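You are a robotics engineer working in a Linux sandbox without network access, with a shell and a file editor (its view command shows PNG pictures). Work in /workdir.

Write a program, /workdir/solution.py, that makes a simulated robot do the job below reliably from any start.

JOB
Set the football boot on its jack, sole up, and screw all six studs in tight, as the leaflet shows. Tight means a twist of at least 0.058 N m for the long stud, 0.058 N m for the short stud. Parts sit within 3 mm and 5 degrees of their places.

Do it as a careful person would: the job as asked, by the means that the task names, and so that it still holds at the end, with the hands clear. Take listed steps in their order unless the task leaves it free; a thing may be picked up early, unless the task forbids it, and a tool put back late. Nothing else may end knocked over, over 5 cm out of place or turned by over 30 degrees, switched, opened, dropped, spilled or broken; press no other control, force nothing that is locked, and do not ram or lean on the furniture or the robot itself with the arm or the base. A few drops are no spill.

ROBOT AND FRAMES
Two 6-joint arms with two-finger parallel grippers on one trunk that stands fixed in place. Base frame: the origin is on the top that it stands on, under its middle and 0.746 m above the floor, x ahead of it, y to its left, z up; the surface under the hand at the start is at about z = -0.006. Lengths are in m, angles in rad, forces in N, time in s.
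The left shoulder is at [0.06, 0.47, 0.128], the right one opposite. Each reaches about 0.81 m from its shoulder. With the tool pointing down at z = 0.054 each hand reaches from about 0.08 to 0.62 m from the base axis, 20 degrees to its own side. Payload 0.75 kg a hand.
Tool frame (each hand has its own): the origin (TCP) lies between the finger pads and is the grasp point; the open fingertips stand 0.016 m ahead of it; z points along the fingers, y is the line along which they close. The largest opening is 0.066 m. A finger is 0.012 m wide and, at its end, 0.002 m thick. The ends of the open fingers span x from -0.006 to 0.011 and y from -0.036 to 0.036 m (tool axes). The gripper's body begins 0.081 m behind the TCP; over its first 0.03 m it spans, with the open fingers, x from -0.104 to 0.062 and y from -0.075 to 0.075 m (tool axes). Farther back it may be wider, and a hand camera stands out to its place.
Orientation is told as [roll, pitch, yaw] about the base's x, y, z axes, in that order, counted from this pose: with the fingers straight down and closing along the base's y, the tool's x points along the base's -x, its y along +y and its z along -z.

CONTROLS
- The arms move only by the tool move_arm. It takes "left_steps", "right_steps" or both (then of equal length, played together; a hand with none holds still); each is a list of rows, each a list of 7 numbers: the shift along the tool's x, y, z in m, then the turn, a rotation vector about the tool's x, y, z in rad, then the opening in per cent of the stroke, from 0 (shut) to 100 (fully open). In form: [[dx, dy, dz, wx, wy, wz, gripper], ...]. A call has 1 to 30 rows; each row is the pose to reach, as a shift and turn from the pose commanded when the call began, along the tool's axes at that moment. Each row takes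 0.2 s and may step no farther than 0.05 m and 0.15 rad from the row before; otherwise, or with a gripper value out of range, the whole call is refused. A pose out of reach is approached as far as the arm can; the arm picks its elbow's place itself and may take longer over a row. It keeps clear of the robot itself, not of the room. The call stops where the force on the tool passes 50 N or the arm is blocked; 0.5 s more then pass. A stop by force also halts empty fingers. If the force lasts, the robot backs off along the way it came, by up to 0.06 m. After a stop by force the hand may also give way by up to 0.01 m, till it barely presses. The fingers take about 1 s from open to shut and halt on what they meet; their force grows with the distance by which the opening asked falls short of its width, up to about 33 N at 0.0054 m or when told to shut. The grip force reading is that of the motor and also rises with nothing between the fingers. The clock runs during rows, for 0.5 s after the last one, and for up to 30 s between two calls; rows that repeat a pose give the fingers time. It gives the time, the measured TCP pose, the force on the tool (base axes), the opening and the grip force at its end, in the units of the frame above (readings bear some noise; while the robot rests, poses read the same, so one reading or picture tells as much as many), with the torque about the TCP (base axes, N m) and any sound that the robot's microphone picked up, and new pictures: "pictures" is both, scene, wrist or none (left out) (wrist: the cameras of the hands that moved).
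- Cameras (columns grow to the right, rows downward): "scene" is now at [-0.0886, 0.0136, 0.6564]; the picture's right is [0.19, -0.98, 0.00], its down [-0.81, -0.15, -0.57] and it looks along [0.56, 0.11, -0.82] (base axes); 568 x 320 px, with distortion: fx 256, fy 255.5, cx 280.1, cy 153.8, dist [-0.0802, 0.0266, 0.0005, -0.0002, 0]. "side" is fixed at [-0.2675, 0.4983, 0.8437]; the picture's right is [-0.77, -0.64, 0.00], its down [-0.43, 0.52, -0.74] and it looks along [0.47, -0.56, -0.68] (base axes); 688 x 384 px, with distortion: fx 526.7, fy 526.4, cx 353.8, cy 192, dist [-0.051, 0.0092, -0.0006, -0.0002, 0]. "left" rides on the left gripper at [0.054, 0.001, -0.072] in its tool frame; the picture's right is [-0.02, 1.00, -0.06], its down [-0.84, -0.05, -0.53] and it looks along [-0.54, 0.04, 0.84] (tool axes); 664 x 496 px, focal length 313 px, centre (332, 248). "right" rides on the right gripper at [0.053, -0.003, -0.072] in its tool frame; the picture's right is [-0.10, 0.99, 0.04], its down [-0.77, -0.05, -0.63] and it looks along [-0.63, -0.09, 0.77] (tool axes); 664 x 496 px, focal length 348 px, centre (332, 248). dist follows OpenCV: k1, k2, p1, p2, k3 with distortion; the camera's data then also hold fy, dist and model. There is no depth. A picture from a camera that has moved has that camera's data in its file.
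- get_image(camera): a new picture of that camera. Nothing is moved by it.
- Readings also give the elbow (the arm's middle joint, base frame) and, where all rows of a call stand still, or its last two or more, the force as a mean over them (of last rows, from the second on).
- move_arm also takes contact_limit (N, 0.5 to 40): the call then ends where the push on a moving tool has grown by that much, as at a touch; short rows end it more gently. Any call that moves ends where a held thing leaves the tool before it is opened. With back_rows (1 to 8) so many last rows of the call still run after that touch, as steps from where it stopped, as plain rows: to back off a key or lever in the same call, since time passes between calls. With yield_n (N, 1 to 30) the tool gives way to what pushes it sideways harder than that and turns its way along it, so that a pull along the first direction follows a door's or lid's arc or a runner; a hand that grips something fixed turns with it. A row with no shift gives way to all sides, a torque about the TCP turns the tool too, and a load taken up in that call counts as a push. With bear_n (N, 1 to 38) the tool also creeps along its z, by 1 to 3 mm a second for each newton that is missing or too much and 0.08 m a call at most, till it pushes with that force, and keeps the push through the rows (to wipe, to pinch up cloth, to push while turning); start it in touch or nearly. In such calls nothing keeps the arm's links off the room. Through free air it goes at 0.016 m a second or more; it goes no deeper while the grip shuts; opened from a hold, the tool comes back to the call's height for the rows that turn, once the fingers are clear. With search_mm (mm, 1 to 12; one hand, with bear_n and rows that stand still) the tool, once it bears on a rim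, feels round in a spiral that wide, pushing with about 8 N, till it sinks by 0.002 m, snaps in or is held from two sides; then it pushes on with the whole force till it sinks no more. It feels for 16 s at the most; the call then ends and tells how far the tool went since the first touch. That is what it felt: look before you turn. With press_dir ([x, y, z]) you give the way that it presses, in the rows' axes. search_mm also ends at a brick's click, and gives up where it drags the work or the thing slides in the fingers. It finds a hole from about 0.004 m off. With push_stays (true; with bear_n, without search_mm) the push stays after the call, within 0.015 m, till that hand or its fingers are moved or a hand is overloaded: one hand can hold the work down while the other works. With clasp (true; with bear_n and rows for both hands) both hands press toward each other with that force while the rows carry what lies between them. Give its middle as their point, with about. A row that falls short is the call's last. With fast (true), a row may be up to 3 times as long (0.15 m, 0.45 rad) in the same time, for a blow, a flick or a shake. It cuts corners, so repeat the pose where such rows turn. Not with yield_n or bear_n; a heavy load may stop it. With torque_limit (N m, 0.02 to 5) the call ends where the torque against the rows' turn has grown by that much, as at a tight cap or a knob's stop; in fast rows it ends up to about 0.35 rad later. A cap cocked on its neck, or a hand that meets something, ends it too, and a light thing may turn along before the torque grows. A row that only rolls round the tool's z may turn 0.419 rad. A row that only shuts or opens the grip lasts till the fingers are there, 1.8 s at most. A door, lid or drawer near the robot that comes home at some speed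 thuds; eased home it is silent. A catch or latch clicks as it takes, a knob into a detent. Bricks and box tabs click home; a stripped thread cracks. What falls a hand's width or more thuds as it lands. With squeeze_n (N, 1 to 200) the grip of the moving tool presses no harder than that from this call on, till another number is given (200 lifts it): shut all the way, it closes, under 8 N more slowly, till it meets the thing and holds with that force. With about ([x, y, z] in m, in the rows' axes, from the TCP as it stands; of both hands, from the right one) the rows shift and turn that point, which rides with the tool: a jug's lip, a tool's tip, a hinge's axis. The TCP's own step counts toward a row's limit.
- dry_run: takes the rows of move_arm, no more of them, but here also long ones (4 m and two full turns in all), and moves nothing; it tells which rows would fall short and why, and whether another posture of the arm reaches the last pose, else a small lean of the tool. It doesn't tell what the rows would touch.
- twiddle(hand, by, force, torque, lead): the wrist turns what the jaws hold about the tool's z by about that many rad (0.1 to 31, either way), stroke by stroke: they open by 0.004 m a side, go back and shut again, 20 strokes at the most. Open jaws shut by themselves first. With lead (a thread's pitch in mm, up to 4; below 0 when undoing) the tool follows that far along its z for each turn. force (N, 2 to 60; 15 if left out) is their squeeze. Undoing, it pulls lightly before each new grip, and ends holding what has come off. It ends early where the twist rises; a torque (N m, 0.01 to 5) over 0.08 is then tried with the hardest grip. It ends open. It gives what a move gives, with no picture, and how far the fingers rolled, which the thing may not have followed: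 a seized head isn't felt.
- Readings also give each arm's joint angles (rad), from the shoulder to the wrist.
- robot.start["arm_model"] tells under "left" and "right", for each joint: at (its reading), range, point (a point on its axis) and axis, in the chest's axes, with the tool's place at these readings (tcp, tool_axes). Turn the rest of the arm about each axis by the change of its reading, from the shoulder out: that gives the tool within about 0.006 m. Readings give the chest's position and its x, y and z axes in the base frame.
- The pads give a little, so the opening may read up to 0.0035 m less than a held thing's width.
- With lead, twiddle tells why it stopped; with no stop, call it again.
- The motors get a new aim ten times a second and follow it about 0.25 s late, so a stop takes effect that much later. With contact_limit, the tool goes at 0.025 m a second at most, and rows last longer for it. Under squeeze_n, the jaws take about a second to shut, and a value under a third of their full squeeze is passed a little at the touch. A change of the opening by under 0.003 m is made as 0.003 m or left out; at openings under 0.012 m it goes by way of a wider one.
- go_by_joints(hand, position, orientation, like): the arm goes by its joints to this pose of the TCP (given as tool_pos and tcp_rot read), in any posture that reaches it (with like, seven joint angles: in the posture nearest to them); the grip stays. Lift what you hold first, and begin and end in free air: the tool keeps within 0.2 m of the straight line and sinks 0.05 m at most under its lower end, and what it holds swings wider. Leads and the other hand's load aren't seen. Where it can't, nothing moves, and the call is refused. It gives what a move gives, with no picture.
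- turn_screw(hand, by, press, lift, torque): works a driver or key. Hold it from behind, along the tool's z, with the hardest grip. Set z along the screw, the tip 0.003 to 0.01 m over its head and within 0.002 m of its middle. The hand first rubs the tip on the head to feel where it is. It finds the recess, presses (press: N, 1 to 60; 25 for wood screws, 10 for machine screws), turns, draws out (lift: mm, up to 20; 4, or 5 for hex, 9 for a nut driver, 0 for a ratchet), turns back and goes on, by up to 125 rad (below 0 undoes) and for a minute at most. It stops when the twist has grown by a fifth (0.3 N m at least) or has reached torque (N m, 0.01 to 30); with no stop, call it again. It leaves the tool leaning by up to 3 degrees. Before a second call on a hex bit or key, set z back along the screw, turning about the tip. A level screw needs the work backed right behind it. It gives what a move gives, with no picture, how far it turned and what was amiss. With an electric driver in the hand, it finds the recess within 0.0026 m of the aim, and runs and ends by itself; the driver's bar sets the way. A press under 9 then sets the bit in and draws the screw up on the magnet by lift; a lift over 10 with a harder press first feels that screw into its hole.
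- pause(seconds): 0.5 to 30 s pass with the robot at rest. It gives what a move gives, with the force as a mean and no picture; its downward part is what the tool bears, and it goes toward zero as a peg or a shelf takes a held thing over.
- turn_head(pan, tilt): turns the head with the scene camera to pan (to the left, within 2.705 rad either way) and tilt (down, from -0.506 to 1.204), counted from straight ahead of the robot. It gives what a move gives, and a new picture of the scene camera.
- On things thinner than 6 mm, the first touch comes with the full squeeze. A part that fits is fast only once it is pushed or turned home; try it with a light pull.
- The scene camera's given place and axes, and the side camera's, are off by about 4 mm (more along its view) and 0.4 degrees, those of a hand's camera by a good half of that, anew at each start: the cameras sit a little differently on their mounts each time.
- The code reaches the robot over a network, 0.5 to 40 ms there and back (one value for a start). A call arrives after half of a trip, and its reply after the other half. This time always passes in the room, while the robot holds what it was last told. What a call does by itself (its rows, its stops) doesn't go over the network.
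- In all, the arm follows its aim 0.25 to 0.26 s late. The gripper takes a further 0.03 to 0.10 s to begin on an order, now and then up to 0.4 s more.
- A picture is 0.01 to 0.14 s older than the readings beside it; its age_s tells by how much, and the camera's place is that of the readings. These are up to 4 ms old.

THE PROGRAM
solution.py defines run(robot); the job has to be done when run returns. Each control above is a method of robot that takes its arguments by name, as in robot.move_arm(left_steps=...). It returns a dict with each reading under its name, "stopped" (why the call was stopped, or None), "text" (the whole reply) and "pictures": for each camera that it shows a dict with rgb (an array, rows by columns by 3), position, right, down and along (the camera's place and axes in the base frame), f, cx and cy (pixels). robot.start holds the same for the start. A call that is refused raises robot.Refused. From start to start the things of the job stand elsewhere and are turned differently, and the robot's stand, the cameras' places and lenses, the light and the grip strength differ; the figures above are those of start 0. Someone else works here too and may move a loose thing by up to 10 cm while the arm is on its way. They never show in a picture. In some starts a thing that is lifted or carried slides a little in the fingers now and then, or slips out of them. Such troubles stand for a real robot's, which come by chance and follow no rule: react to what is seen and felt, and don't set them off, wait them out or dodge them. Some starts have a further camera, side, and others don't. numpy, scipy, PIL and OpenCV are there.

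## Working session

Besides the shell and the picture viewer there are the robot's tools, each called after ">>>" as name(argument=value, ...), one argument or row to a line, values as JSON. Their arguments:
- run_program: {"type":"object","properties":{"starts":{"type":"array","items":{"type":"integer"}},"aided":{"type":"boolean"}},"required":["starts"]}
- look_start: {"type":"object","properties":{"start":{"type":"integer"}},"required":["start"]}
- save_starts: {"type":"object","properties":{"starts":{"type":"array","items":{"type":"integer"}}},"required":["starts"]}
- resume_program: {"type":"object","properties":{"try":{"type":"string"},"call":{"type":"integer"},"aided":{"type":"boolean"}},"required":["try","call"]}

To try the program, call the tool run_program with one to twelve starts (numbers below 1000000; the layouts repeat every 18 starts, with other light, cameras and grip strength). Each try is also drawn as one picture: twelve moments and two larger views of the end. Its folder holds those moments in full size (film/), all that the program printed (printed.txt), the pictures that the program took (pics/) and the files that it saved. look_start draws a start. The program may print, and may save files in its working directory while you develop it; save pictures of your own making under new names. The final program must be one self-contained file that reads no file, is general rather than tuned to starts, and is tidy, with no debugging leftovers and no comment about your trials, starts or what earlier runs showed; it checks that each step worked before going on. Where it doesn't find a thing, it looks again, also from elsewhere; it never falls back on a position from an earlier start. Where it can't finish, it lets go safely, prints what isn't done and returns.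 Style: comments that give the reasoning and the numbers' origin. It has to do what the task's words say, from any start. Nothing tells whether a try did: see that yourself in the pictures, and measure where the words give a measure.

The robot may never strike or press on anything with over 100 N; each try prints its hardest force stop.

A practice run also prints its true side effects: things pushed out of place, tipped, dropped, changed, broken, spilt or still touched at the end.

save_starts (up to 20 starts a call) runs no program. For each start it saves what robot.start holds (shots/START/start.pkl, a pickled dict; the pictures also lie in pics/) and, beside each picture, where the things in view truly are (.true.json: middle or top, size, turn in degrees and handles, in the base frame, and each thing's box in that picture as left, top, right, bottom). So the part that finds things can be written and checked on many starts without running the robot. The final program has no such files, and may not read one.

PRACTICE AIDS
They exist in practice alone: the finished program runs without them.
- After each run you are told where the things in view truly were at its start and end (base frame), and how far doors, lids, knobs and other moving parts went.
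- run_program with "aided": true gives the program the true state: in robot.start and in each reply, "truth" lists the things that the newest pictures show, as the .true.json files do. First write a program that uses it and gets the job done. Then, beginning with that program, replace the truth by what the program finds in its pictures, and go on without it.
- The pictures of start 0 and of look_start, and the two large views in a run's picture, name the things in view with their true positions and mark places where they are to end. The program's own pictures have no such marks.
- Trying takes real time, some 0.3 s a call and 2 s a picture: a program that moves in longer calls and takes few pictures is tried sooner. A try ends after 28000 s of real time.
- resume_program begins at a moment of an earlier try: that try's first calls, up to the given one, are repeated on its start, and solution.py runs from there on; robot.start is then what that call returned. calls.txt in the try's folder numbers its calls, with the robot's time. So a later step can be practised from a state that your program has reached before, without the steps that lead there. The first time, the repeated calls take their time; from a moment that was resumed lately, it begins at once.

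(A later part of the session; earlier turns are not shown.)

>>> run_program(
  starts=[144,145,146,147,148,149,150,151,152,153,154,155],
)

```text
start 144: the program ran to its end; ended at 1505 s after 955 calls; force stops 0; side effects: none; picture: runs/052_start144/film.png
truly, at the start (base frame, m): football boot middle [0.278, 0.179, 0.034], turned -162.0 degrees; long stud middle [0.246, -0.271, 0.002], turned -180.0 degrees; long stud middle [0.353, -0.266, 0.002], turned 103.0 degrees; short stud middle [0.303, 0.022, 0.011], turned 146.0 degrees; short stud middle [0.208, -0.091, 0.002], turned 4.0 degrees; short stud middle [0.258, -0.305, 0.002], turned -148.0 degrees; short stud middle [0.328, -0.31, 0.002], turned -128.0 degrees; leaflet middle [0.494, -0.037, 0.127], turned -77.0 degrees
truly, at the end (base frame, m): football boot middle [0.263, -0.015, 0.065], turned -78.0 degrees; long stud middle [0.237, 0.045, 0.112], turned -101.0 degrees; long stud middle [0.271, 0.052, 0.112], turned -54.0 degrees; short stud middle [0.295, -0.07, 0.109], turned 179.0 degrees; short stud middle [0.289, -0.026, 0.109], turned 167.0 degrees; short stud middle [0.249, -0.034, 0.109], turned -46.0 degrees; short stud middle [0.254, -0.079, 0.109], turned -47.0 degrees
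Done: the boot sits on its jack and all six studs are tight.

start 145: the program ran to its end; ended at 1372 s after 840 calls; force stops 0; side effects: none; picture: runs/052_start145/film.png
truly, at the start (base frame, m): football boot middle [0.365, 0.205, 0.028], turned 166.0 degrees; long stud middle [0.23, -0.144, -0.003], turned 159.0 degrees; long stud middle [0.444, 0.109, -0.003], turned 175.0 degrees; short stud middle [0.306, 0.017, 0.007], turned 74.0 degrees; short stud middle [0.21, -0.217, -0.003], turned 19.0 degrees; short stud middle [0.223, -0.004, -0.003], turned -59.0 degrees; short stud middle [0.475, 0.043, -0.003], turned 160.0 degrees; leaflet middle [0.605, 0.039, 0.123], turned -91.0 degrees
truly, at the end (base frame, m): football boot middle [0.328, 0.041, 0.058], turned -91.0 degrees; long stud middle [0.317, 0.102, 0.102], turned -152.0 degrees; long stud middle [0.349, 0.101, 0.102], turned 55.0 degrees; short stud middle [0.349, 0.026, 0.099], turned 67.0 degrees; short stud middle [0.345, -0.017, 0.099], turned -41.0 degrees; short stud middle [0.306, -0.016, 0.099], turned -174.0 degrees; short stud middle [0.31, 0.027, 0.099], turned -162.0 degrees
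Done: the boot sits on its jack and all six studs are tight.

start 146: the program ran to its end; ended at 1397 s after 822 calls; force stops 0; side effects: none; picture: runs/052_start146/film.png
truly, at the start (base frame, m): football boot middle [0.244, 0.239, 0.035], turned 150.0 degrees; long stud middle [0.143, 0.042, 0.003], turned 59.0 degrees; long stud middle [0.261, -0.28, 0.003], turned 76.0 degrees; short stud middle [0.107, -0.066, 0.003], turned -162.0 degrees; short stud middle [0.322, -0.028, 0.003], turned 168.0 degrees; short stud middle [0.294, -0.166, 0.003], turned 3.0 degrees; short stud middle [0.144, -0.25, 0.003], turned 143.0 degrees; leaflet middle [0.486, -0.096, 0.128], turned -107.0 degrees
truly, at the end (base frame, m): football boot middle [0.246, 0.004, 0.065], turned -105.0 degrees; long stud middle [0.282, 0.059, 0.11], turned 87.0 degrees; long stud middle [0.249, 0.067, 0.11], turned -134.0 degrees; short stud middle [0.225, -0.006, 0.107], turned -153.0 degrees; short stud middle [0.249, -0.058, 0.107], turned -159.0 degrees; short stud middle [0.21, -0.048, 0.107], turned -108.0 degrees; short stud middle [0.263, -0.017, 0.108], turned -147.0 degrees
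Done: the boot sits on its jack and all six studs are tight.

start 147: the program ran to its end; ended at 1450 s after 905 calls; force stops 0; side effects: none; picture: runs/052_start147/film.png
truly, at the start (base frame, m): football boot middle [0.241, 0.068, 0.035], turned -172.0 degrees; long stud middle [0.208, -0.017, 0.004], turned 18.0 degrees; long stud middle [0.294, -0.23, 0.004], turned 125.0 degrees; short stud middle [0.348, -0.078, 0.004], turned -94.0 degrees; short stud middle [0.35, -0.211, 0.004], turned -153.0 degrees; short stud middle [0.343, -0.126, 0.004], turned -113.0 degrees; short stud middle [0.125, -0.242, 0.004], turned 139.0 degrees; leaflet middle [0.551, -0.174, 0.129], turned -99.0 degrees
truly, at the end (base frame, m): football boot middle [0.262, -0.094, 0.065], turned -106.0 degrees; long stud middle [0.267, -0.031, 0.11], turned -54.0 degrees; long stud middle [0.299, -0.04, 0.11], turned 60.0 degrees; short stud middle [0.279, -0.115, 0.107], turned 151.0 degrees; short stud middle [0.226, -0.144, 0.107], turned -95.0 degrees; short stud middle [0.241, -0.104, 0.108], turned -68.0 degrees; short stud middle [0.264, -0.155, 0.107], turned 81.0 degrees; leaflet middle [0.551, -0.174, 0.129], turned -99.0 degrees
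Done: the boot sits on its jack and all six studs are tight.

start 148: the program ran to its end; ended at 1153 s after 736 calls; force stops 0; side effects: none; picture: runs/052_start148/film.png
truly, at the start (base frame, m): football boot middle [0.157, 0.244, 0.038], turned -111.0 degrees; long stud middle [0.3, 0.052, 0.004], turned 94.0 degrees; long stud middle [0.34, -0.04, 0.004], turned -82.0 degrees; short stud middle [0.153, 0.032, 0.004], turned 70.0 degrees; short stud middle [0.384, -0.156, 0.004], turned -48.0 degrees; short stud middle [0.298, 0.141, 0.004], turned -5.0 degrees; short stud middle [0.253, -0.081, 0.004], turned -77.0 degrees; leaflet middle [0.503, 0.044, 0.129], turned -76.0 degrees
truly, at the end (base frame, m): football boot middle [0.227, 0.027, 0.069], turned -83.0 degrees; long stud middle [0.206, 0.09, 0.117], turned -91.0 degrees; long stud middle [0.241, 0.095, 0.117], turned -56.0 degrees; short stud middle [0.252, 0.014, 0.114], turned 133.0 degrees; short stud middle [0.213, -0.037, 0.114], turned -67.0 degrees; short stud middle [0.211, 0.009, 0.114], turned -131.0 degrees; short stud middle [0.254, -0.032, 0.114], turned -77.0 degrees
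Done: the boot sits on its jack and all six studs are tight.

start 149: the program ran to its end; ended at 1320 s after 842 calls; force stops 0; side effects: none; picture: runs/052_start149/film.png
truly, at the start (base frame, m): football boot middle [0.266, 0.287, 0.04], turned -173.0 degrees; long stud middle [0.381, 0.026, 0.007], turned 169.0 degrees; long stud middle [0.19, 0.123, 0.017], turned 37.0 degrees; short stud middle [0.126, -0.032, 0.007], turned 146.0 degrees; short stud middle [0.265, 0.103, 0.017], turned 157.0 degrees; short stud middle [0.16, -0.157, 0.007], turned -97.0 degrees; short stud middle [0.208, 0.093, 0.017], turned -9.0 degrees; leaflet middle [0.537, 0.082, 0.132], turned -80.0 degrees
truly, at the end (base frame, m): football boot middle [0.221, 0.074, 0.072], turned -83.0 degrees; long stud middle [0.2, 0.138, 0.119], turned -58.0 degrees; long stud middle [0.235, 0.142, 0.119], turned 133.0 degrees; short stud middle [0.207, 0.01, 0.116], turned 85.0 degrees; short stud middle [0.246, 0.061, 0.117], turned 105.0 degrees; short stud middle [0.248, 0.015, 0.116], turned 23.0 degrees; short stud middle [0.205, 0.056, 0.117], turned 91.0 degrees
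Done: the boot sits on its jack and all six studs are tight.

start 150: the program ran to its end; ended at 1379 s after 884 calls; force stops 0; side effects: none; picture: runs/052_start150/film.png
truly, at the start (base frame, m): football boot middle [0.233, 0.288, 0.029], turned -157.0 degrees; long stud middle [0.306, -0.076, -0.002], turned -85.0 degrees; long stud middle [0.189, 0.121, -0.002], turned 96.0 degrees; short stud middle [0.417, -0.074, -0.002], turned 46.0 degrees; short stud middle [0.151, -0.025, -0.002], turned 93.0 degrees; short stud middle [0.321, 0.138, -0.002], turned -125.0 degrees; short stud middle [0.291, 0.024, 0.007], turned 60.0 degrees; leaflet middle [0.576, -0.009, 0.124], turned -94.0 degrees
truly, at the end (base frame, m): football boot middle [0.274, 0.045, 0.058], turned -97.0 degrees; long stud middle [0.269, 0.106, 0.102], turned -16.0 degrees; long stud middle [0.301, 0.103, 0.102], turned 160.0 degrees; short stud middle [0.247, -0.01, 0.1], turned 105.0 degrees; short stud middle [0.285, -0.015, 0.1], turned 129.0 degrees; short stud middle [0.293, 0.027, 0.1], turned -171.0 degrees; short stud middle [0.255, 0.032, 0.1], turned -128.0 degrees
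Done: the boot sits on its jack and all six studs are tight.

start 151: the program ran to its end; ended at 1613 s after 1002 calls; force stops 0; side effects: none; picture: runs/052_start151/film.png
truly, at the start (base frame, m): football boot middle [0.287, 0.248, 0.032], turned -110.0 degrees; long stud middle [0.265, -0.012, 0.001], turned -67.0 degrees; long stud middle [0.237, 0.04, 0.001], turned 105.0 degrees; short stud middle [0.224, -0.047, 0.001], turned -122.0 degrees; short stud middle [0.47, -0.179, 0.001], turned 62.0 degrees; short stud middle [0.286, 0.102, 0.01], turned 49.0 degrees; short stud middle [0.483, -0.114, 0.001], turned -61.0 degrees; leaflet middle [0.612, 0.174, 0.126], turned -80.0 degrees
truly, at the end (base frame, m): football boot middle [0.318, 0.059, 0.061], turned -84.0 degrees; long stud middle [0.299, 0.118, 0.105], turned -28.0 degrees; long stud middle [0.331, 0.121, 0.105], turned -84.0 degrees; short stud middle [0.342, 0.004, 0.102], turned -79.0 degrees; short stud middle [0.304, -0.001, 0.102], turned 96.0 degrees; short stud middle [0.341, 0.046, 0.103], turned -157.0 degrees; short stud middle [0.302, 0.042, 0.103], turned -75.0 degrees
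Done: the boot sits on its jack and all six studs are tight.

start 152: the program ran to its end; ended at 1435 s after 901 calls; force stops 0; side effects: none; picture: runs/052_start152/film.png
truly, at the start (base frame, m): football boot middle [0.276, 0.222, 0.037], turned -154.0 degrees; long stud middle [0.194, -0.173, 0.005], turned 167.0 degrees; long stud middle [0.287, -0.052, 0.015], turned -51.0 degrees; short stud middle [0.308, -0.163, 0.005], turned 40.0 degrees; short stud middle [0.368, -0.079, 0.005], turned 149.0 degrees; short stud middle [0.229, 0.08, 0.005], turned 148.0 degrees; short stud middle [0.291, -0.323, 0.005], turned 81.0 degrees; leaflet middle [0.532, -0.184, 0.131], turned -98.0 degrees
truly, at the end (base frame, m): football boot middle [0.29, -0.026, 0.066], turned -98.0 degrees; long stud middle [0.287, 0.037, 0.111], turned 115.0 degrees; long stud middle [0.319, 0.032, 0.111], turned 27.0 degrees; short stud middle [0.3, -0.086, 0.108], turned 107.0 degrees; short stud middle [0.27, -0.038, 0.109], turned 166.0 degrees; short stud middle [0.309, -0.044, 0.109], turned 44.0 degrees; short stud middle [0.261, -0.08, 0.108], turned 136.0 degrees; leaflet middle [0.532, -0.184, 0.131], turned -98.0 degrees
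Done: the boot sits on its jack and all six studs are tight.

start 153: the program ran to its end; ended at 1430 s after 928 calls; force stops 0; side effects: none; picture: runs/052_start153/film.png
truly, at the start (base frame, m): football boot middle [0.226, 0.215, 0.039], turned -118.0 degrees; long stud middle [0.277, -0.036, 0.016], turned 35.0 degrees; long stud middle [0.282, -0.301, 0.006], turned 55.0 degrees; short stud middle [0.344, -0.071, 0.016], turned 7.0 degrees; short stud middle [0.315, -0.12, 0.006], turned -107.0 degrees; short stud middle [0.247, 0.047, 0.016], turned 64.0 degrees; short stud middle [0.234, -0.223, 0.006], turned 134.0 degrees; leaflet middle [0.524, 0.059, 0.132], turned -60.0 degrees
truly, at the end (base frame, m): football boot middle [0.273, -0.023, 0.069], turned -78.0 degrees; long stud middle [0.28, 0.044, 0.115], turned -42.0 degrees; long stud middle [0.248, 0.036, 0.115], turned -14.0 degrees; short stud middle [0.305, -0.077, 0.112], turned 96.0 degrees; short stud middle [0.259, -0.042, 0.112], turned -51.0 degrees; short stud middle [0.299, -0.033, 0.113], turned -153.0 degrees; short stud middle [0.265, -0.086, 0.112], turned 119.0 degrees
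Done: the boot sits on its jack and all six studs are tight.

start 154: the program ran to its end; ended at 1276 s after 825 calls; force stops 0; side effects: none; picture: runs/052_start154/film.png
truly, at the start (base frame, m): football boot middle [0.219, 0.255, 0.033], turned -104.0 degrees; long stud middle [0.378, -0.231, 0.001], turned 82.0 degrees; long stud middle [0.285, -0.225, 0.001], turned 105.0 degrees; short stud middle [0.405, 0.096, 0.001], turned -136.0 degrees; short stud middle [0.398, -0.055, 0.001], turned -13.0 degrees; short stud middle [0.281, 0.055, 0.01], turned -9.0 degrees; short stud middle [0.207, -0.093, 0.001], turned -161.0 degrees; leaflet middle [0.581, 0.027, 0.126], turned -90.0 degrees
truly, at the end (base frame, m): football boot middle [0.282, 0.037, 0.064], turned -91.0 degrees; long stud middle [0.27, 0.101, 0.11], turned 149.0 degrees; long stud middle [0.304, 0.1, 0.11], turned -90.0 degrees; short stud middle [0.305, 0.021, 0.108], turned -18.0 degrees; short stud middle [0.301, -0.024, 0.108], turned -105.0 degrees; short stud middle [0.264, 0.021, 0.108], turned 134.0 degrees; short stud middle [0.26, -0.024, 0.108], turned 109.0 degrees
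Done: the boot sits on its jack and all six studs are tight.

start 155: the program ran to its end; ended at 2286 s after 1220 calls; force stops 1, the hardest at 50 N; side effects: none; picture: runs/052_start155/film.png
truly, at the start (base frame, m): football boot middle [0.359, 0.169, 0.03], turned 176.0 degrees; long stud middle [0.336, -0.126, -0.001], turned 157.0 degrees; long stud middle [0.253, -0.013, 0.008], turned 175.0 degrees; short stud middle [0.357, -0.234, -0.001], turned 121.0 degrees; short stud middle [0.155, 0.024, -0.001], turned 52.0 degrees; short stud middle [0.247, -0.091, 0.008], turned -151.0 degrees; short stud middle [0.106, -0.209, -0.001], turned -177.0 degrees; leaflet middle [0.522, -0.101, 0.124], turned -100.0 degrees
truly, at the end (base frame, m): football boot middle [0.254, -0.022, 0.06], turned -99.0 degrees; long stud middle [0.283, 0.036, 0.105], turned -87.0 degrees; long stud middle [0.251, 0.041, 0.105], turned -74.0 degrees; short stud middle [0.273, -0.04, 0.102], turned -73.0 degrees; short stud middle [0.224, -0.076, 0.102], turned -43.0 degrees; short stud middle [0.234, -0.034, 0.102], turned -73.0 degrees; short stud middle [0.263, -0.082, 0.102], turned -80.0 degrees
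Done: the boot sits on its jack and all six studs are tight.
```

```bash
cd /workdir; bash dev/tr.sh 052; cat dev/tr.sh dev/l.sh; grep -n -i "stop" runs/052_start155/calls.txt | head
```

```text
144: 114  243 TROUBLE the right arm was stopped in row 28 (right hand): the held thing left the tool; the commanded pose
144: 167  373 TROUBLE a short stud no longer lies as it was seen
145: 132  283 TROUBLE a short stud no longer lies as it was seen
147: 326  553 TROUBLE a short stud no longer lies as it was seen
148: 266  444 TROUBLE the sole is not to be seen where it should be
149:  65  153 TROUBLE a short stud no longer lies as it was seen
152: 183  382 TROUBLE the sole is not to be seen where it should be
152: 563  827 TROUBLE a short stud no longer lies as it was seen
155: 710 1154 TROUBLE no short stud lies within reach
155: 881 1456 TROUBLE no short stud lies within reach
0 0 0 1 0 0 0 2 0 1 0 0 
144:1 145:1 146:1 147:1 148:1 149:1 150:1 151:1 152:1 153:2 154:1 155:1 grep -E "TROUBLE|Traceback|Error" /workdir/runs/$1_*/log.txt | sed 's/.*_start//; s/.log.txt//' | cut -c1-120
grep -c LOOSE /workdir/runs/$1_*/log.txt | cut -d: -f2 | tr "\n" " "; echo
grep -c searched /workdir/runs/$1_*/log.txt | sed 's/.*_start//; s/.log.txt//' | tr '\n' ' '
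#!/bin/bash
# l.sh run from to [width]
awk -v a=$2 -v b=$3 '$1>=a && $1<=b' /workdir/runs/$1/log.txt | sed 's/^ *\([0-9]*\) *[0-9]* /\1 /; s/ \+/ /g; s/ sag.*//; s/! move_arm//; s/the right tool went since the first touch/went/' | grep -v " step \| regrip " | cut -c1-${4:-150}
```

View /workdir/runs/052_start155/film.png

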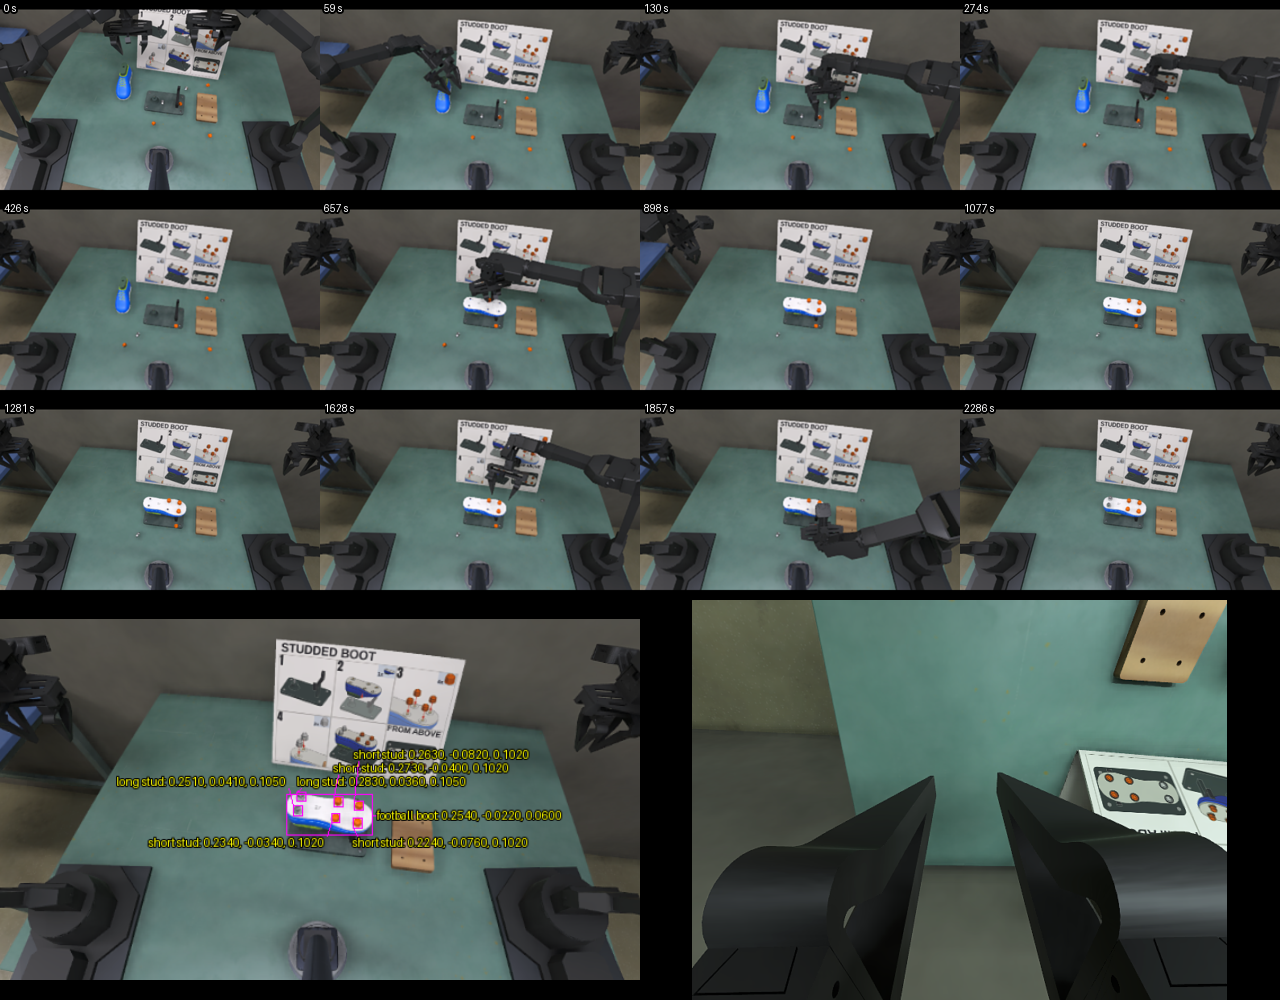

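```bash
cd /workdir && bash dev/l.sh 052_start155 40 260 170 | head -60; echo; bash dev/l.sh 052_start155 560 1010 130 | grep -v "sole\|turn" | head -70
```

```text
41 inspect 16 short 1.589 [157.15 24.59 -2.85] est y52 t89 | truth None 0.679
45 inspect 17 short 1.491 [ 107.2 -207.94 -2.85] est y-176 t89 | truth None 0.522
47 inspect 18 short 1.488 [249.41 -92.26 6.53] est y-150 t89 | truth None 0.482
49 inspect 19 long 1.150 [ 338.27 -126.44 -2.85] est y159 t89 | truth None 0.459
51 inspect 20 short 1.643 [ 358.23 -233.72 -2.85] est y121 t89 | truth None 0.676
51 checkpoint 51 surveyed
56 pick 21 right long 1.416 [ 2.32 -0.2 0. ] [ 1.64 -0.59 -23.19] 1.207 est y173 t89 | truth None
63 gripped [ 0.11 0.45 -0.84] 0.021
74 inspect 22 long 1.248 [168.43 88.73 -2.85] est y150 t89 | truth None 0.568
78 pick 23 left short 1.518 [-0.04 -0.44 0.15] [ -3.21 -4.31 -24.81] 1.607 est y51 t89 | truth None
85 gripped [ 0.43 0.58 -0.57] 0.015
94 inspect 24 short 1.411 [121.34 140.71 -2.85] est y30 t89 | truth None 0.637
103 nudged right [-37.42 6.6 0. ] [ 2.86 -1.68 1.92] [-0.36 0.63 -0.69] est y-150 t89 | truth None
107 inspect 25 short 1.400 [231.23 -83.77 6.53] est y-162 t89 | truth None 0.384
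111 pick 26 right long 1.321 [ 0.81 0.74 -0.37] [ 4.98 -0.95 -24.25] 1.289 est y156 t89 | truth None
118 gripped [ 0.93 -0.2 0.62] 0.015
130 inspect 27 long 1.405 [ 344.89 -309.1 -2.85] est y-89 t89 | truth None 0.618
136 nudged right [-37.42 6.6 0. ] [ 1.24 -0.82 0.33] [-0.17 0.48 -0.86] est y-162 t89 | truth None
140  ['stopped in row 4 (right hand): the force on the tool passed its limit at 50 N (the readings are from after the'] ('right', [0.2118, -0.0554, 0.0846], [1.134, 0.367
165 inspect 37 long 0.503 [273.7 26.63 6.53] est y-161 t89 | truth None 0.075
167 inspect 38 long 0.482 [269.25 32.04 6.53] est y-128 t89 | truth None 0.062
169 inspect 39 long 0.391 [264.17 19.96 6.53] est y168 t89 | truth None 0.012
173 inspect 40 long 0.504 [266.03 -72.25 6.53] est y2 t89 | truth None 0.034
176 inspect 41 long 0.305 [253.1 -71.68 6.53] est y71 t89 | truth None 0.040
181 inspect 42 long 0.431 [167.51 367.06 -0.93] est y-172 t118 | truth None 0.059
181 checkpoint 181 cleared
183 boot 0.957 0.005 [0. 0. 1.]
185 boot close 0.855 [-0.27 0.42 0. ] [0. 0. 1.]
189 grasped w24.7 g33 F[ 1. -0.9 -0.3] T[-0.11 -0.03 -0.02]
194 passing [-1.11 -2.05 3.61] [0.01 0.01 0. ] 0.653
197 nearer 0.674 [213.44 12.99 132.3 ]
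205 held 0.440 [ 0.35 -1.37 0.08] [-0.01 -0. -0. ]
208 held 0.503 [-0.29 -0.49 -0.19] [ 0. -0. 0.]
210 held 0.500 [0.15 0.23 0.04] [ 0. 0. -0.]
213 held 0.505 [-2.27 -0.12 1.76] [-0. 0.16 -0. ]
213 searched [ -1.24 1.03 -16.68] slope 0.002 w53.5 g32 F[ -5.6 -11.2 4.3] T[ 0.09 0.15 -0.14]
217 seated 51 0.705 [-1.23 -0.76 0.28] [-0. 0. 0.01]
217 checkpoint 217 next stud
217 plan right 3 slant 55.000
221 pick 52 right short 1.502 [-0.38 0.11 -0.42] [ 3.95 0.08 -24.36] 1.565 est y121 t89 | truth None
224 gripped [ 0.81 -0.77 -0.33] 0.015
229 in hand 53 0.412 0.454 [-0.58 0.3 3.99] est y79 t0 | truth None
229 so 0.454 0.453 [-0.58 0.3 3.99] [-0. 0. 0.01]
229 socket 53 0.712 [ 0.03 -0.53 -0.45]
234 down [-0.3 0.62 0.41] [ 0.21 -0.27 -2.58] w14.9 g33 F[-0.9 2.8 3.6] T[-0.19 0.15 -0.07]
236 in hand 54 0.459 0.467 [ 0.27 -0. -0.56] est y65 t0 | truth None
236 so 0.459 0.457 [ 0.23 0.01 -0.01] [ 0. 0. -0.03]
236 socket 54 0.713 [-0.2 -0. -0.18]
236 caught? [ 0.57 0.12 -2.86] [-0.57 0.1 2.86] [ 0.35 -0.14 -0.92] w14.9 g33 F[ -0.7 -11.7 -0.2] T[ 0.05 -0.02 0.17]
237 push 4.000 0.952 [ 1.12 -0.32 -0.31] w14.9 g33 F[ 1.8 17.3 -0.8] T[-0.22 0.09 -0.07]
240 checkpoint 240 started
245 socket 55 0.636 [-1.46 -0.79 0.63]
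245 socket 56 0.757 [ 0.03 -1.04 0.59]
245 standing 55 0.658 0.638 [0.32 0.12 9.24] gap 3.978 -0.005 est y127 t0 | truth None

580 inspect 82 short 0.440 [ 294.59 -255.62 12.18] est y171 t89 | truth None 0.001
583 inspect 83 long 0.512 [261.14 -8.3 6.53] est y-96 t89 | truth None 0.091
586 inspect 84 long 0.520 [260.52 -3.5 8.45] est y-48 t118 | truth None 0.093
589 inspect 85 long 0.490 [258.89 -8.17 6.53] est y-163 t89 | truth None 0.011
592 inspect 86 long 0.375 [270.86 -51.6 6.53] est y-130 t89 | truth None 0.009
618 inspect 96 long 0.488 [474.1 118.92 -2.85] est y158 t89 | truth None 0.007
620 inspect 97 long 0.590 [466.13 113.11 -1.15] est y-99 t48 | truth None 0.035
622 inspect 98 long 0.467 [473.85 118.96 -2.85] est y158 t89 | truth None 0.003
628 inspect 99 long 0.684 [219.04 -67.55 101.49] est y-7 t89 | truth None 0.019
630 inspect 100 long 0.466 [205.13 -70.04 101.49] est y-87 t89 | truth None 0.014
632 inspect 101 long 0.547 [208.96 -82.07 101.49] est y9 t89 | truth None 0.004
635 inspect 102 long 0.488 [245.74 -75.94 6.53] est y162 t89 | truth None 0.006
638 inspect 103 long 0.350 [245.71 -75.96 6.53] est y162 t89 | truth None 0.021
664 inspect 113 long 0.585 [259.71 -10.83 11.41] est y-97 t180 | truth None 0.004
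667 inspect 114 long 0.380 [261.97 -10.82 8.24] est y87 t48 | truth None 0.012
669 inspect 115 long 0.963 [287. -80.75 101.49] est y158 t89 | truth None 0.101
671 inspect 116 long 0.647 [286.91 -80.83 101.49] est y158 t89 | truth None 0.159
673 inspect 117 long 0.592 [286.96 -80.79 101.49] est y158 t89 | truth None 0.168
675 inspect 118 short 0.401 [ 172.36 -241.97 12.18] est y81 t89 | truth None 0.053
698 inspect 128 long 0.504 [ 172.79 -239.83 17.06] est y-91 t180 | truth None 0.011
700 inspect 129 long 0.434 [ 168.69 -235.29 12.18] est y-83 t89 | truth None 0.005
702 inspect 130 long 0.844 [ 240.31 -112.64 101.49] est y79 t89 | truth None 0.018
704 inspect 131 long 0.551 [ 240.37 -112.67 101.49] est y79 t89 | truth None 0.045
706 inspect 132 long 0.509 [ 247.93 -113.3 101.49] est y89 t89 | truth None 0.022
708 inspect 133 long 0.827 [ 241.28 -103.14 101.49] est y79 t89 | truth None 0.006
710 inspect 134 long 0.442 [ 241.36 -103.16 101.49] est y79 t89 | truth None 0.008
710 TROUBLE no short stud lies within reach
733 inspect 144 long 0.508 [ 165. -370.52 -1.15] est y-89 t48 | truth None 0.030
735 inspect 145 long 0.411 [ 160.21 -365.77 -1.15] est y-176 t48 | truth None 0.004
737 inspect 146 short 0.538 [211.01 -81.58 101.49] est y-93 t89 | truth None 0.054
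739 inspect 147 short 0.328 [209.55 -89.2 103.19] est y122 t48 | truth None 0.009
742 inspect 148 long 0.360 [ 53.49 -17.42 -2.85] est y28 t89 | truth None 0.010
744 inspect 149 long 0.450 [57.51 0.06 -2.85] est y123 t89 | truth None 0.016
770 inspect 159 long 0.630 [227.87 58.87 8.45] est y-36 t118 | truth None 0.013
772 inspect 160 long 0.535 [227.85 58.89 8.45] est y-36 t118 | truth None 0.052
774 inspect 161 long 0.537 [227.95 58.93 8.45] est y-36 t118 | truth None 0.027
776 inspect 162 short 0.649 [276.11 -39.5 103.19] est y-150 t48 | truth None 0.037
778 inspect 163 short 0.509 [275.58 -40.21 101.49] est y-164 t89 | truth None 0.015
780 inspect 164 short 0.527 [275.73 -40.1 101.49] est y-162 t89 | truth None 0.068
783 inspect 165 long 0.471 [ 4.6 50.53 -0.93] est y-9 t118 | truth None 0.032
785 inspect 166 long 0.394 [ 8.14 49.26 -2.85] est y173 t89 | truth None 0.019
791 inspect 167 long 0.334 [286.44 -40.81 8.45] est y138 t118 | truth None 0.012
816 inspect 177 long 0.610 [ 298.01 -178.12 12.18] est y-18 t89 | truth None 0.029
818 inspect 178 long 0.469 [ 300.62 -183.71 13.88] est y-112 t48 | truth None 0.013
820 inspect 179 long 0.369 [ 296.83 -181.86 12.18] est y9 t89 | truth None 0.013
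822 inspect 180 long 0.639 [ 293.79 -107.98 8.45] est y120 t118 | truth None 0.145
825 inspect 181 long 0.484 [ 293.87 -107.93 8.45] est y121 t118 | truth None 0.067
827 inspect 182 long 0.428 [283.63 -97.72 6.53] est y121 t89 | truth None 0.026
829 inspect 183 long 0 [226.78 -85.44 103.19] est y-62 t48 | truth None 0
832 inspect 184 long 0.422 [ 402.13 -288.51 -1.15] est y-101 t48 | truth None 0.021
858 inspect 194 long 0.468 [ 407.91 -292.79 -2.85] est y168 t89 | truth None 0.009
861 inspect 195 long 0.559 [ 401.69 -290.78 -2.85] est y70 t89 | truth None 0.117
864 inspect 196 long 0.414 [ 404.91 -286.32 -2.85] est y109 t89 | truth None 0.014
867 inspect 197 long 0.536 [ 287.86 -255.79 17.06] est y-89 t180 | truth None 0.027
869 inspect 198 long 0.356 [ 288.2 -261.13 14.09] est y-4 t118 | truth None 0.010
874 inspect 199 long 0.406 [271.75 47. 6.53] est y157 t89 | truth None 0.039
879 inspect 200 long 0.481 [247.6 -67.33 6.53] est y149 t89 | truth None 0.067
881 inspect 201 long 0.370 [248.05 -54.59 8.24] est y88 t48 | truth None 0.032
881 TROUBLE no short stud lies within reach
908 inspect 211 long 0.550 [238.03 -59.51 6.53] est y-22 t89 | truth None 0.015
911 inspect 212 long 0.344 [230.51 -69.98 8.45] est y-177 t118 | truth None 0.009
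913 inspect 213 long 0.448 [253.42 40.82 6.53] est y-141 t89 | truth None 0.049
915 inspect 214 long 0.478 [56.06 14.07 -2.85] est y-60 t89 | truth None 0.030
917 inspect 215 long 0.401 [48.25 26.7 -2.85] est y118 t89 | truth None 0.099
919 inspect 216 short 1.493 [206.65 -73.85 6.53] est y-176 t89 | truth None 0.386
919 plan right 2 slant 47.000
924 pick 217 right short 1.433 [ 0.1 -0.55 0.11] [ -0.06 0.95 -24.21] 1.370 est y-176 t89 | truth None
931 gripped [-1.41 0.1 0.07] 0.015
935 in hand 218 0.476 0.478 [-0.35 -0.26 1.07] est y81 t0 | truth None
935 so 0.476 0.462 [-0.36 -0.22 -0.01] [-0. 0. -0.01]
```

```bash
cd /workdir && bash dev/l.sh 051_start137 60 220 170 | head -40; cat src/60_studs.py
```

```text
68 inspect 22 long 1.238 [168.24 87.79 -2.72] est y151 t89 | truth None 0.552
73 pick 23 right long 1.573 [ 0.28 -0.03 -0.2 ] [ 1.86 -1.82 -24.46] 1.211 est y156 t89 | truth None
77 gripped [-0.09 0.51 0.51] 0.015
88 inspect 24 long 1.363 [ 344.32 -312.1 -2.72] est y-89 t89 | truth None 0.681
95 nudged right [-37.42 6.6 0. ] [ 2.2 -0.98 0.83] [-0.07 0.41 -0.91] est y-150 t89 | truth None
99 inspect 25 short 1.565 [224.55 -82.37 6.68] est y176 t89 | truth None 0.600
103 pick 26 left short 1.313 [-2.99 -1.86 1.16] [ 0.34 -2.23 -23.57] 1.542 est y51 t89 | truth None
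106 gripped [0.41 0.5 0.19] 0.015
115 inspect 27 short 1.394 [119.98 140.45 -2.72] est y31 t89 | truth None 0.495
120  ['stopped in row 6 (right hand): the force on the tool passed its limit at 52 N (the readings are from after the'] ('right', [0.2342, -0.095, 0.0388], [0.923, 0.159,
120 TROUBLE the right arm was stopped in row 6 (right hand): the force on the tool passed its limit at 52 N (the readings are from after the stop); the commanded pose is 
120 checkpoint 120 cleared
125 boot 0.966 0.006 [0. 0. 1.]
127 boot close 0.870 [0.49 0.07 0. ] [0. 0. 1.]
131 grasped w24.6 g33 F[ 3.8 -4.7 2.4] T[ 0.34 0.16 -0.04]
138 passing [ 4.15 0.98 -1.23] [-0.01 0.01 0.02] 0.564
141 nearer 0.663 [336.03 87.5 139.24]
149 held 0.399 [ 0.57 -0.17 -1. ] [ 0.01 0.01 -0. ]
152 held 0.423 [-0.7 -0.15 0.22] [0. 0. 0.]
154 held 0.423 [0.11 0.03 0.29] [0. 0. 0.]
157 held 0.423 [-2.15 0.09 1.08] [ 0. 0.17 -0.01]
157 searched [ -0.47 1.11 -16.51] slope -0.005 w53.1 g33 F[ -6.8 -14.3 3.5] T[0.25 0.18 0. ]
161 seated 36 0.700 [-0.1 -1.23 0.38] [ 0. 0. -0.]
161 checkpoint 161 next stud
161 plan right 3 slant 55.000
165 pick 37 right short 1.680 [-0.27 0.05 -0.26] [ 1.2 -3.41 -25.16] 1.677 est y121 t89 | truth None
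169 gripped [-0.33 0.1 0.24] 0.015
173 in hand 38 0.416 0.435 [0.22 0.06 1.13] est y81 t1 | truth None
173 so 0.416 0.414 [ 0.22 -0.01 -0. ] [ 0. 0. -0.01]
173 socket 38 0.671 [ 0.28 -0.32 -0.05]
181 down [-0.08 -1.16 0.09] [ 0.25 1.53 -0.41] w14.7 g33 F[-1.1 3. 8.6] T[-0.35 0.19 -0.16]
183 in hand 39 0.445 0.444 [ 0.03 -0.04 0.15] est y76 t0 | truth None
183 so 0.445 0.444 [ 0.02 -0.03 -0.01] [-0. 0. 0.15]
183 socket 39 0.634 [ 0.58 0.75 -0.03]
183 caught? [ 0.47 -0.14 -0.48] [0.28 0.02 0.63] [ 0.35 -0.16 -0.92] w14.7 g33 F[ -1.1 -10.8 2.6] T[-0.43 0.04 0.13]
184 push 4.000 0.859 [ 0.98 0.1 -0.1 ] w14.7 g33 F[ 3.3 18.2 -1.6] T[-0.19 0.11 -0.05]
187 checkpoint 187 started
192 socket 40 0.637 [-0.66 0.83 -0.19]
192 socket 41 0.716 [-0.02 0.57 0.1 ]
192 standing 40 0.583 0.603 [ 0.23 -0.11 9.58] gap 4.309 0.001 est y75 t0 | truth None
# ---------------------------------------------------------------- the studs
# A stud's frame: in the middle of its body, z toward the dome, x through two of its corners.

STEM, FLANGE, FLAT, CORNER = 2.1, 8.75, 7.4, 8.55       # radii
TIP, FOOT, WAIST, BROW = -11.3, -5.5, -3.5, 5.5         # ends of stem, flange and hexagon
DOME = {"short": (4.0, 8.6), "long": (4.0, 12.5)}       # radius and height of its top
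DOME_BASE = 6.95
# How a loose stud can rest, by the tilt of its axis: on a flat, on stem and flange,
# on the top of its dome, on the side of its dome.
RESTS = {"short": np.radians([90, 48, 180, 142]), "long": np.radians([90, 48, 180, 118])}


def inside_stud(kind, points):
    x, y, z = np.moveaxis(points, -1, 0)
    top_radius, top = DOME[kind]
    radius = np.select([z < TIP, z < FOOT, z < WAIST, z < top],
                       [-1, STEM, FLANGE, np.interp(z, [BROW, top], [DOME_BASE, top_radius])], -1)
    hexagon = np.maximum(np.abs(y), 0.866 * np.abs(x) + 0.5 * np.abs(y)) < FLAT - 0.1
    return (np.hypot(x, y) < radius - 0.1) | (hexagon & (z > FOOT) & (z < BROW))


@functools.cache
def stud_creases(kind):
    corners = ring(CORNER, corners=6)
    lines = [outline([corner + WAIST * UP, corner + BROW * UP], 1, False) for corner in corners]
    lines += [outline(ring(*circle), 1) for circle in (DOME[kind], (DOME_BASE, BROW), (FLANGE, FOOT))]
    return joined(lines + [outline(corners + BROW * UP, 1.2), outline(ring(STEM, TIP), 0.7)])


def stud_edges(kind, eye):
    """The edges of a stud that show from this eye, all in its own frame and in mm."""
    top_radius, top = DOME[kind]
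    lines = [stud_creases(kind)]
    for (low, z_low), (high, z_high), spacing in (((STEM, TIP), (STEM, FOOT), 0.6),
                                                  ((FLANGE, FOOT), (FLANGE, WAIST), 1),
                                                  ((DOME_BASE, BROW), (top_radius, top), 0.8)):
        # A cone's outline lies where the line of sight just grazes it.
        cosine = (low + (high - low) * (eye[2] - z_low) / (z_high - z_low)) / (length(eye[:2]) + MM)
        for side in (1, -1) if abs(cosine) < 1 else ():
            out = rot_z(heading(eye) + side * math.acos(cosine))[:, 0]
            lines.append(outline([low * out + z_low * UP, high * out + z_high * UP], spacing, False))
    points, ways = joined(lines)
    steps = np.array([0.5, 1, 2, 3, 4.5, 6, 8, 10, 13])[:, None, None]
    shows = ~inside_stud(kind, points + steps * unit(eye - points)).any(0)
    return points[shows], ways[shows]


@functools.cache
def stud_faces(kind):
    """Rows of corners, outward normal, and the two ends of the part that the face belongs to."""
    faces = []
    for low, high, count in (((STEM, TIP), (STEM, FOOT), 6), ((FLANGE, FOOT), (FLANGE, WAIST), 18),
                             ((CORNER, WAIST), (CORNER, BROW), 6), ((DOME_BASE, BROW), DOME[kind], 18)):
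        a, b = ring(*low, count), ring(*high, count)
        for corners in [a[::-1], b] + [np.array([a[k - 1], a[k], b[k], b[k - 1]]) for k in range(count)]:
            faces.append((corners, unit(np.cross(*np.diff(corners[:3], axis=0))), (low[1], high[1])))
    return faces


def oddness(view, place):
    """0 to 1: how far each pixel's hue departs from that of the ground round it.

    Shadows keep the ground's hue; orange does not, nor does silver that mirrors the ceiling.
    """
    ground = cv2.medianBlur(view.rgb, 1 + 2 * min(100, int(22 * MM * view.pixels_per_m(place))))
    ratio = blur(np.log((view.rgb + 8.0) / (ground + 8.0)), 0.8)
    odd = np.maximum(3 ** 0.5 * ratio.std(2) + 0.06 * ratio.mean(2), 0)
    near = place + np.vstack([ring(radius * MM, 0, 12) for radius in (2, 4, 6, 8)])
    return np.tanh(1.5 * odd / max(0.05, float(np.percentile(sample(odd, view.project(near)), 85))))


def rest_height(kind, tilt):
    profile = np.array([(STEM, TIP), (FLAT, FOOT), (FLAT, BROW), DOME[kind]])
    return float(np.max(profile @ [math.sin(tilt), -math.cos(tilt)]))


class Stud:
    def __init__(self, kind, frame, mm):
        self.kind, self.frame, self.mm = kind, frame, mm
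        self.socket = None      # the index of the socket whose thread has caught it
        self.turns = 0.0        # made since then
        self.tight = False

    @property
    def place(self):
        return self.frame[:3, 3]

    def solid(self):
        low, high = (-CORNER, -CORNER, TIP + 2), (CORNER, CORNER, DOME[self.kind][1])
        return box(self.frame, np.array(low) * self.mm, np.array(high) * self.mm, CORNER * self.mm)

    def hide_in(self, view, wider):
        """Leave it out of a picture in which another stud is sought; `wider` is in mm."""
        corners = stud_creases(self.kind)[0]
        view.mask(carry(self.frame, (corners + wider * unit(corners)) * self.mm))

    def balls(self):
        return np.array([(0, 0, TIP + STEM, STEM), (0, 0, 0, FLAT),
                         (0, 0, DOME[self.kind][1] - 4, 4)]) * self.mm

    def scorer(self, view, frame, sharpness):
        """A function that tells how well the stud's edges fit at poses near this one.

        `sharpness` is the miss, in m, that an edge should still answer to.
        """
        points, ways = stud_edges(self.kind, carry(inverse(frame), view.eye) / self.mm)
        seen = view.sees(carry(frame, points * self.mm))
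        points, ways = points[seen] * self.mm, ways[seen]
        sigma = 2 ** (round(2 * math.log2(sharpness * view.pixels_per_m(frame[:3, 3]))) / 2)
        # Dividing by less than the count favours the pose that explains more of the picture.
        weight = math.sqrt(150 * (1 + len(points)))
        return lambda poses: view.edge_match(poses, points, ways, max(sigma, 0.7)).sum(1) / weight

    def refine(self, view, frame, shifts, turns):
        """The best pose near this one and its fit, sought along these shifts and turns."""
        ways = block_diag(shifts @ frame[:3, :3], turns @ frame[:3, :3])
        for spread, sharpness in ((1, 0.7 * MM), (0.35, 0.3 * MM)):
            score = self.scorer(view, frame, sharpness)
            best, fit = climb(lambda rows: score(varied(frame, rows @ ways)), np.zeros(len(ways)),
                              np.full(len(ways), spread), 6, 20 * len(ways))
            frame = varied(frame, best[None] @ ways)[0]
        return frame, fit

    def sketch(self, view, frame, half):
        """Small images of how the stud would look: its oddness, and its edges as vectors."""
        eye = carry(inverse(frame), view.eye) / self.mm
        sight, corner = -unit(eye), view.project(frame[:3, 3]) - half
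        odd, edges = np.zeros((2 * half + 1,) * 2), np.zeros((2 * half + 1,) * 2 + (2,), np.float32)

        def pixels(points):
            return view.project(carry(frame, points * self.mm)) - corner

        for corners, normal, ends in sorted(stud_faces(self.kind),
                                            key=lambda face: -min(abs(eye[2] - z) for z in face[2])):
            if normal @ sight < 0:
                mirrors_ground = frame[2, :3] @ (sight - 2 * (sight @ normal) * normal) < 0
                dull = self.kind == "long" and mirrors_ground and ends[0] > TIP
                cv2.fillConvexPoly(odd, (8 * pixels(corners)).astype(np.int32), 0.3 if dull else 1,
                                   shift=3)
        points, ways = stud_edges(self.kind, eye)
        x, y = unit(pixels(points + 0.2 * ways) - pixels(points)).T
        columns, rows = np.clip(pixels(points).round().astype(int), 0, 2 * half).T
        np.add.at(edges, (rows, columns), np.column_stack([y * y - x * x, -2 * x * y]))
        return blur(odd, 1), edges / math.sqrt(150 * len(points))

    def matcher(self, view, reach):
        """A function that slides a pose across the picture to where it fits best, within
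        `reach` of the stud's place, and gives that pose and its fit."""
        scale = view.pixels_per_m(self.place)
        half, reach = int(14 * MM * scale), int(reach * scale)
        steps = np.arange(-half - reach, half + reach + 1)
        window = grid(steps, steps)[..., ::-1] + view.project(self.place)

        def fine(image, sigma=1.5 * MM * scale):
            return image - blur(image, sigma)

        free = sample(view.free, window)
        odd = fine(sample(oddness(view, self.place), window)) * free
        edges = fine(sample(view.edge_map(0.8), window), 2.5) * free[..., None]
        # Up on the white sole, silver has hardly a hue of its own, and its edges must do.
        by_hue, by_edges = (0.2, 6) if self.kind == "long" and self.place[2] > 0.08 else (1, 3)

        def match(frame):
            drawn_odd, drawn_edges = self.sketch(view, frame, half)
            fits = (by_hue * cv2.matchTemplate(odd, fine(drawn_odd), cv2.TM_CCOEFF_NORMED)
                    + by_edges * cv2.matchTemplate(edges, drawn_edges, cv2.TM_CCORR))
            _, fit, _, (column, row) = cv2.minMaxLoc(fits)
            return pose(frame[:3, :3], view.on_level(window[row + half, column + half], frame[2, 3])), fit

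        return match

    def fit_resting(self, views, ground):
        """Try every way of resting near its place, keep the best, and give its fit and its
        lead over the best that is clearly different.

        Views from very different postures disagree by a millimetre or two, so they share
        only the way of resting; the place is that of the first. If they disagree by more, the
        stud does not lie on this ground.
        """
        matchers, trials = [self.matcher(view, 0.014) for view in views], []
        for tilt in RESTS[self.kind]:
            at = [*self.place[:2], ground + rest_height(self.kind, tilt) * self.mm]
            for way in np.radians(np.arange(0, 60 if tilt > 3 else 360, 10)):
                frames, fits = zip(*(match(pose(rot_z(way) @ turn([tilt, 0, 0]), at)) for match in matchers))
                # Most studs come to rest on a flat, so that wins a near tie.
                fit = np.mean(fits) + 0.05 * (tilt == RESTS[self.kind][0])
                trials.append((fit - 25 * max(0, length(frames[0] - frames[-1]) - 3 * MM), frames[0]))
        fit, frame = max(trials, key=itemgetter(0))
        rival = max(value for value, other in trials if angle_between(other[:3, 2], frame[:3, 2]) > 0.4)
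        self.frame = self.refine(views[0], frame, 0.3 * MM * LEVEL, 0.06 * UP[None])[0]
        return fit, fit - rival

    def find_again(self, view):
        """Correct its place from a slant view, which tells only the part across the line of
        sight; gives the fit."""
        frame, fit = self.matcher(view, 0.007)(self.frame)
        sight = axes_from(frame[:3, 3] - view.eye, [1, 0.1, 0])
        frame[:3, 3] = view.eye + sight[:, 2] * length(self.place - view.eye)
        self.frame = self.refine(view, frame, 0.4 * MM * sight[:, :2].T, 0.05 * UP[None])[0]
        return fit


def colour_kind(view, place):
    """Orange has a warmth of 0.75 and more; silver stays under 0.3 even where it mirrors wood."""
    disc = np.vstack([ring(radius * MM, 0, 12) for radius in (2, 4, 6)]) @ view.camera[:3, :3].T
    return "short" if warmth(view.colours(place + disc), 100).mean() > 0.55 else "long"


def knobbliness(view, radius):
    """Large where a picture has edges in all directions within this many pixels."""
    smooth = blur(16 * np.sqrt(view.rgb.astype(np.float32)), max(0.6, radius / 7))
    dx, dy = (cv2.Scharr(smooth, -1, *way) / 32 for way in ((1, 0), (0, 1)))
    xx, yy, xy = (blur(product.sum(2) * view.free, 0.7 * radius)
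                  for product in (dx * dx, dy * dy, dx * dy))
    return radius * np.sqrt(np.maximum((xx + yy) / 2 - np.hypot((xx - yy) / 2, xy), 0))


def likely_places(views, bench, solids):
    """Places that look knobbly in all views that show them, the likeliest first."""
    places = grid(np.arange(0, 0.62, 0.003), np.arange(-0.5, 0.4, 0.003), [0.0, 1.0])
    places[..., 2] = bench.ground(places) + 8 * MM
    # The upper of the two layers is the sole of a mounted boot, where a dropped stud may stay.
    seat = seat_pose(bench)
    mounted = Solids(boot_solids(seat, bench.mm))
    real = np.array([np.maximum(mounted.distance(row), solids.distance(row)) < 0
                     for row in places - 9 * MM * UP]).reshape(places.shape[:3]) | [True, False]
    total, count = np.zeros((2, *real.shape))
    for view in views:
        seen, pixels = real & [view.sees(row, solids) for row in places], view.project(places)
        radius = 8 * MM * view.focal[0] / np.maximum((places - view.eye) @ view.camera[:3, 2], 0.01)
        levels = np.clip(np.round(1.5 * np.log2(radius)), 2, 7)
        for level in np.unique(levels[seen]):
            part = seen & (levels == level)
            total[part] += np.log(3 + sample(knobbliness(view, 2 ** (level / 1.5)), pixels[part]))
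        count += seen
    # Studs reach 55 to 100, bare table about 6; a place seen only once is given less credit.
    strength = np.exp((total + 0.2 * math.log(6)) / (count + 0.2))
    peaks = (strength == ndimage.maximum_filter(strength, (7, 7, 1))) & (strength > 25)
    marks = np.vstack([bench.landmarks(bench.numbers), carry(seat, SOCKETS * bench.mm)]) + 7 * MM * UP
    return [place for place in places[peaks][np.argsort(-strength[peaks])]
            if np.linalg.norm(marks - place, axis=1).min() > 7 * MM]
```

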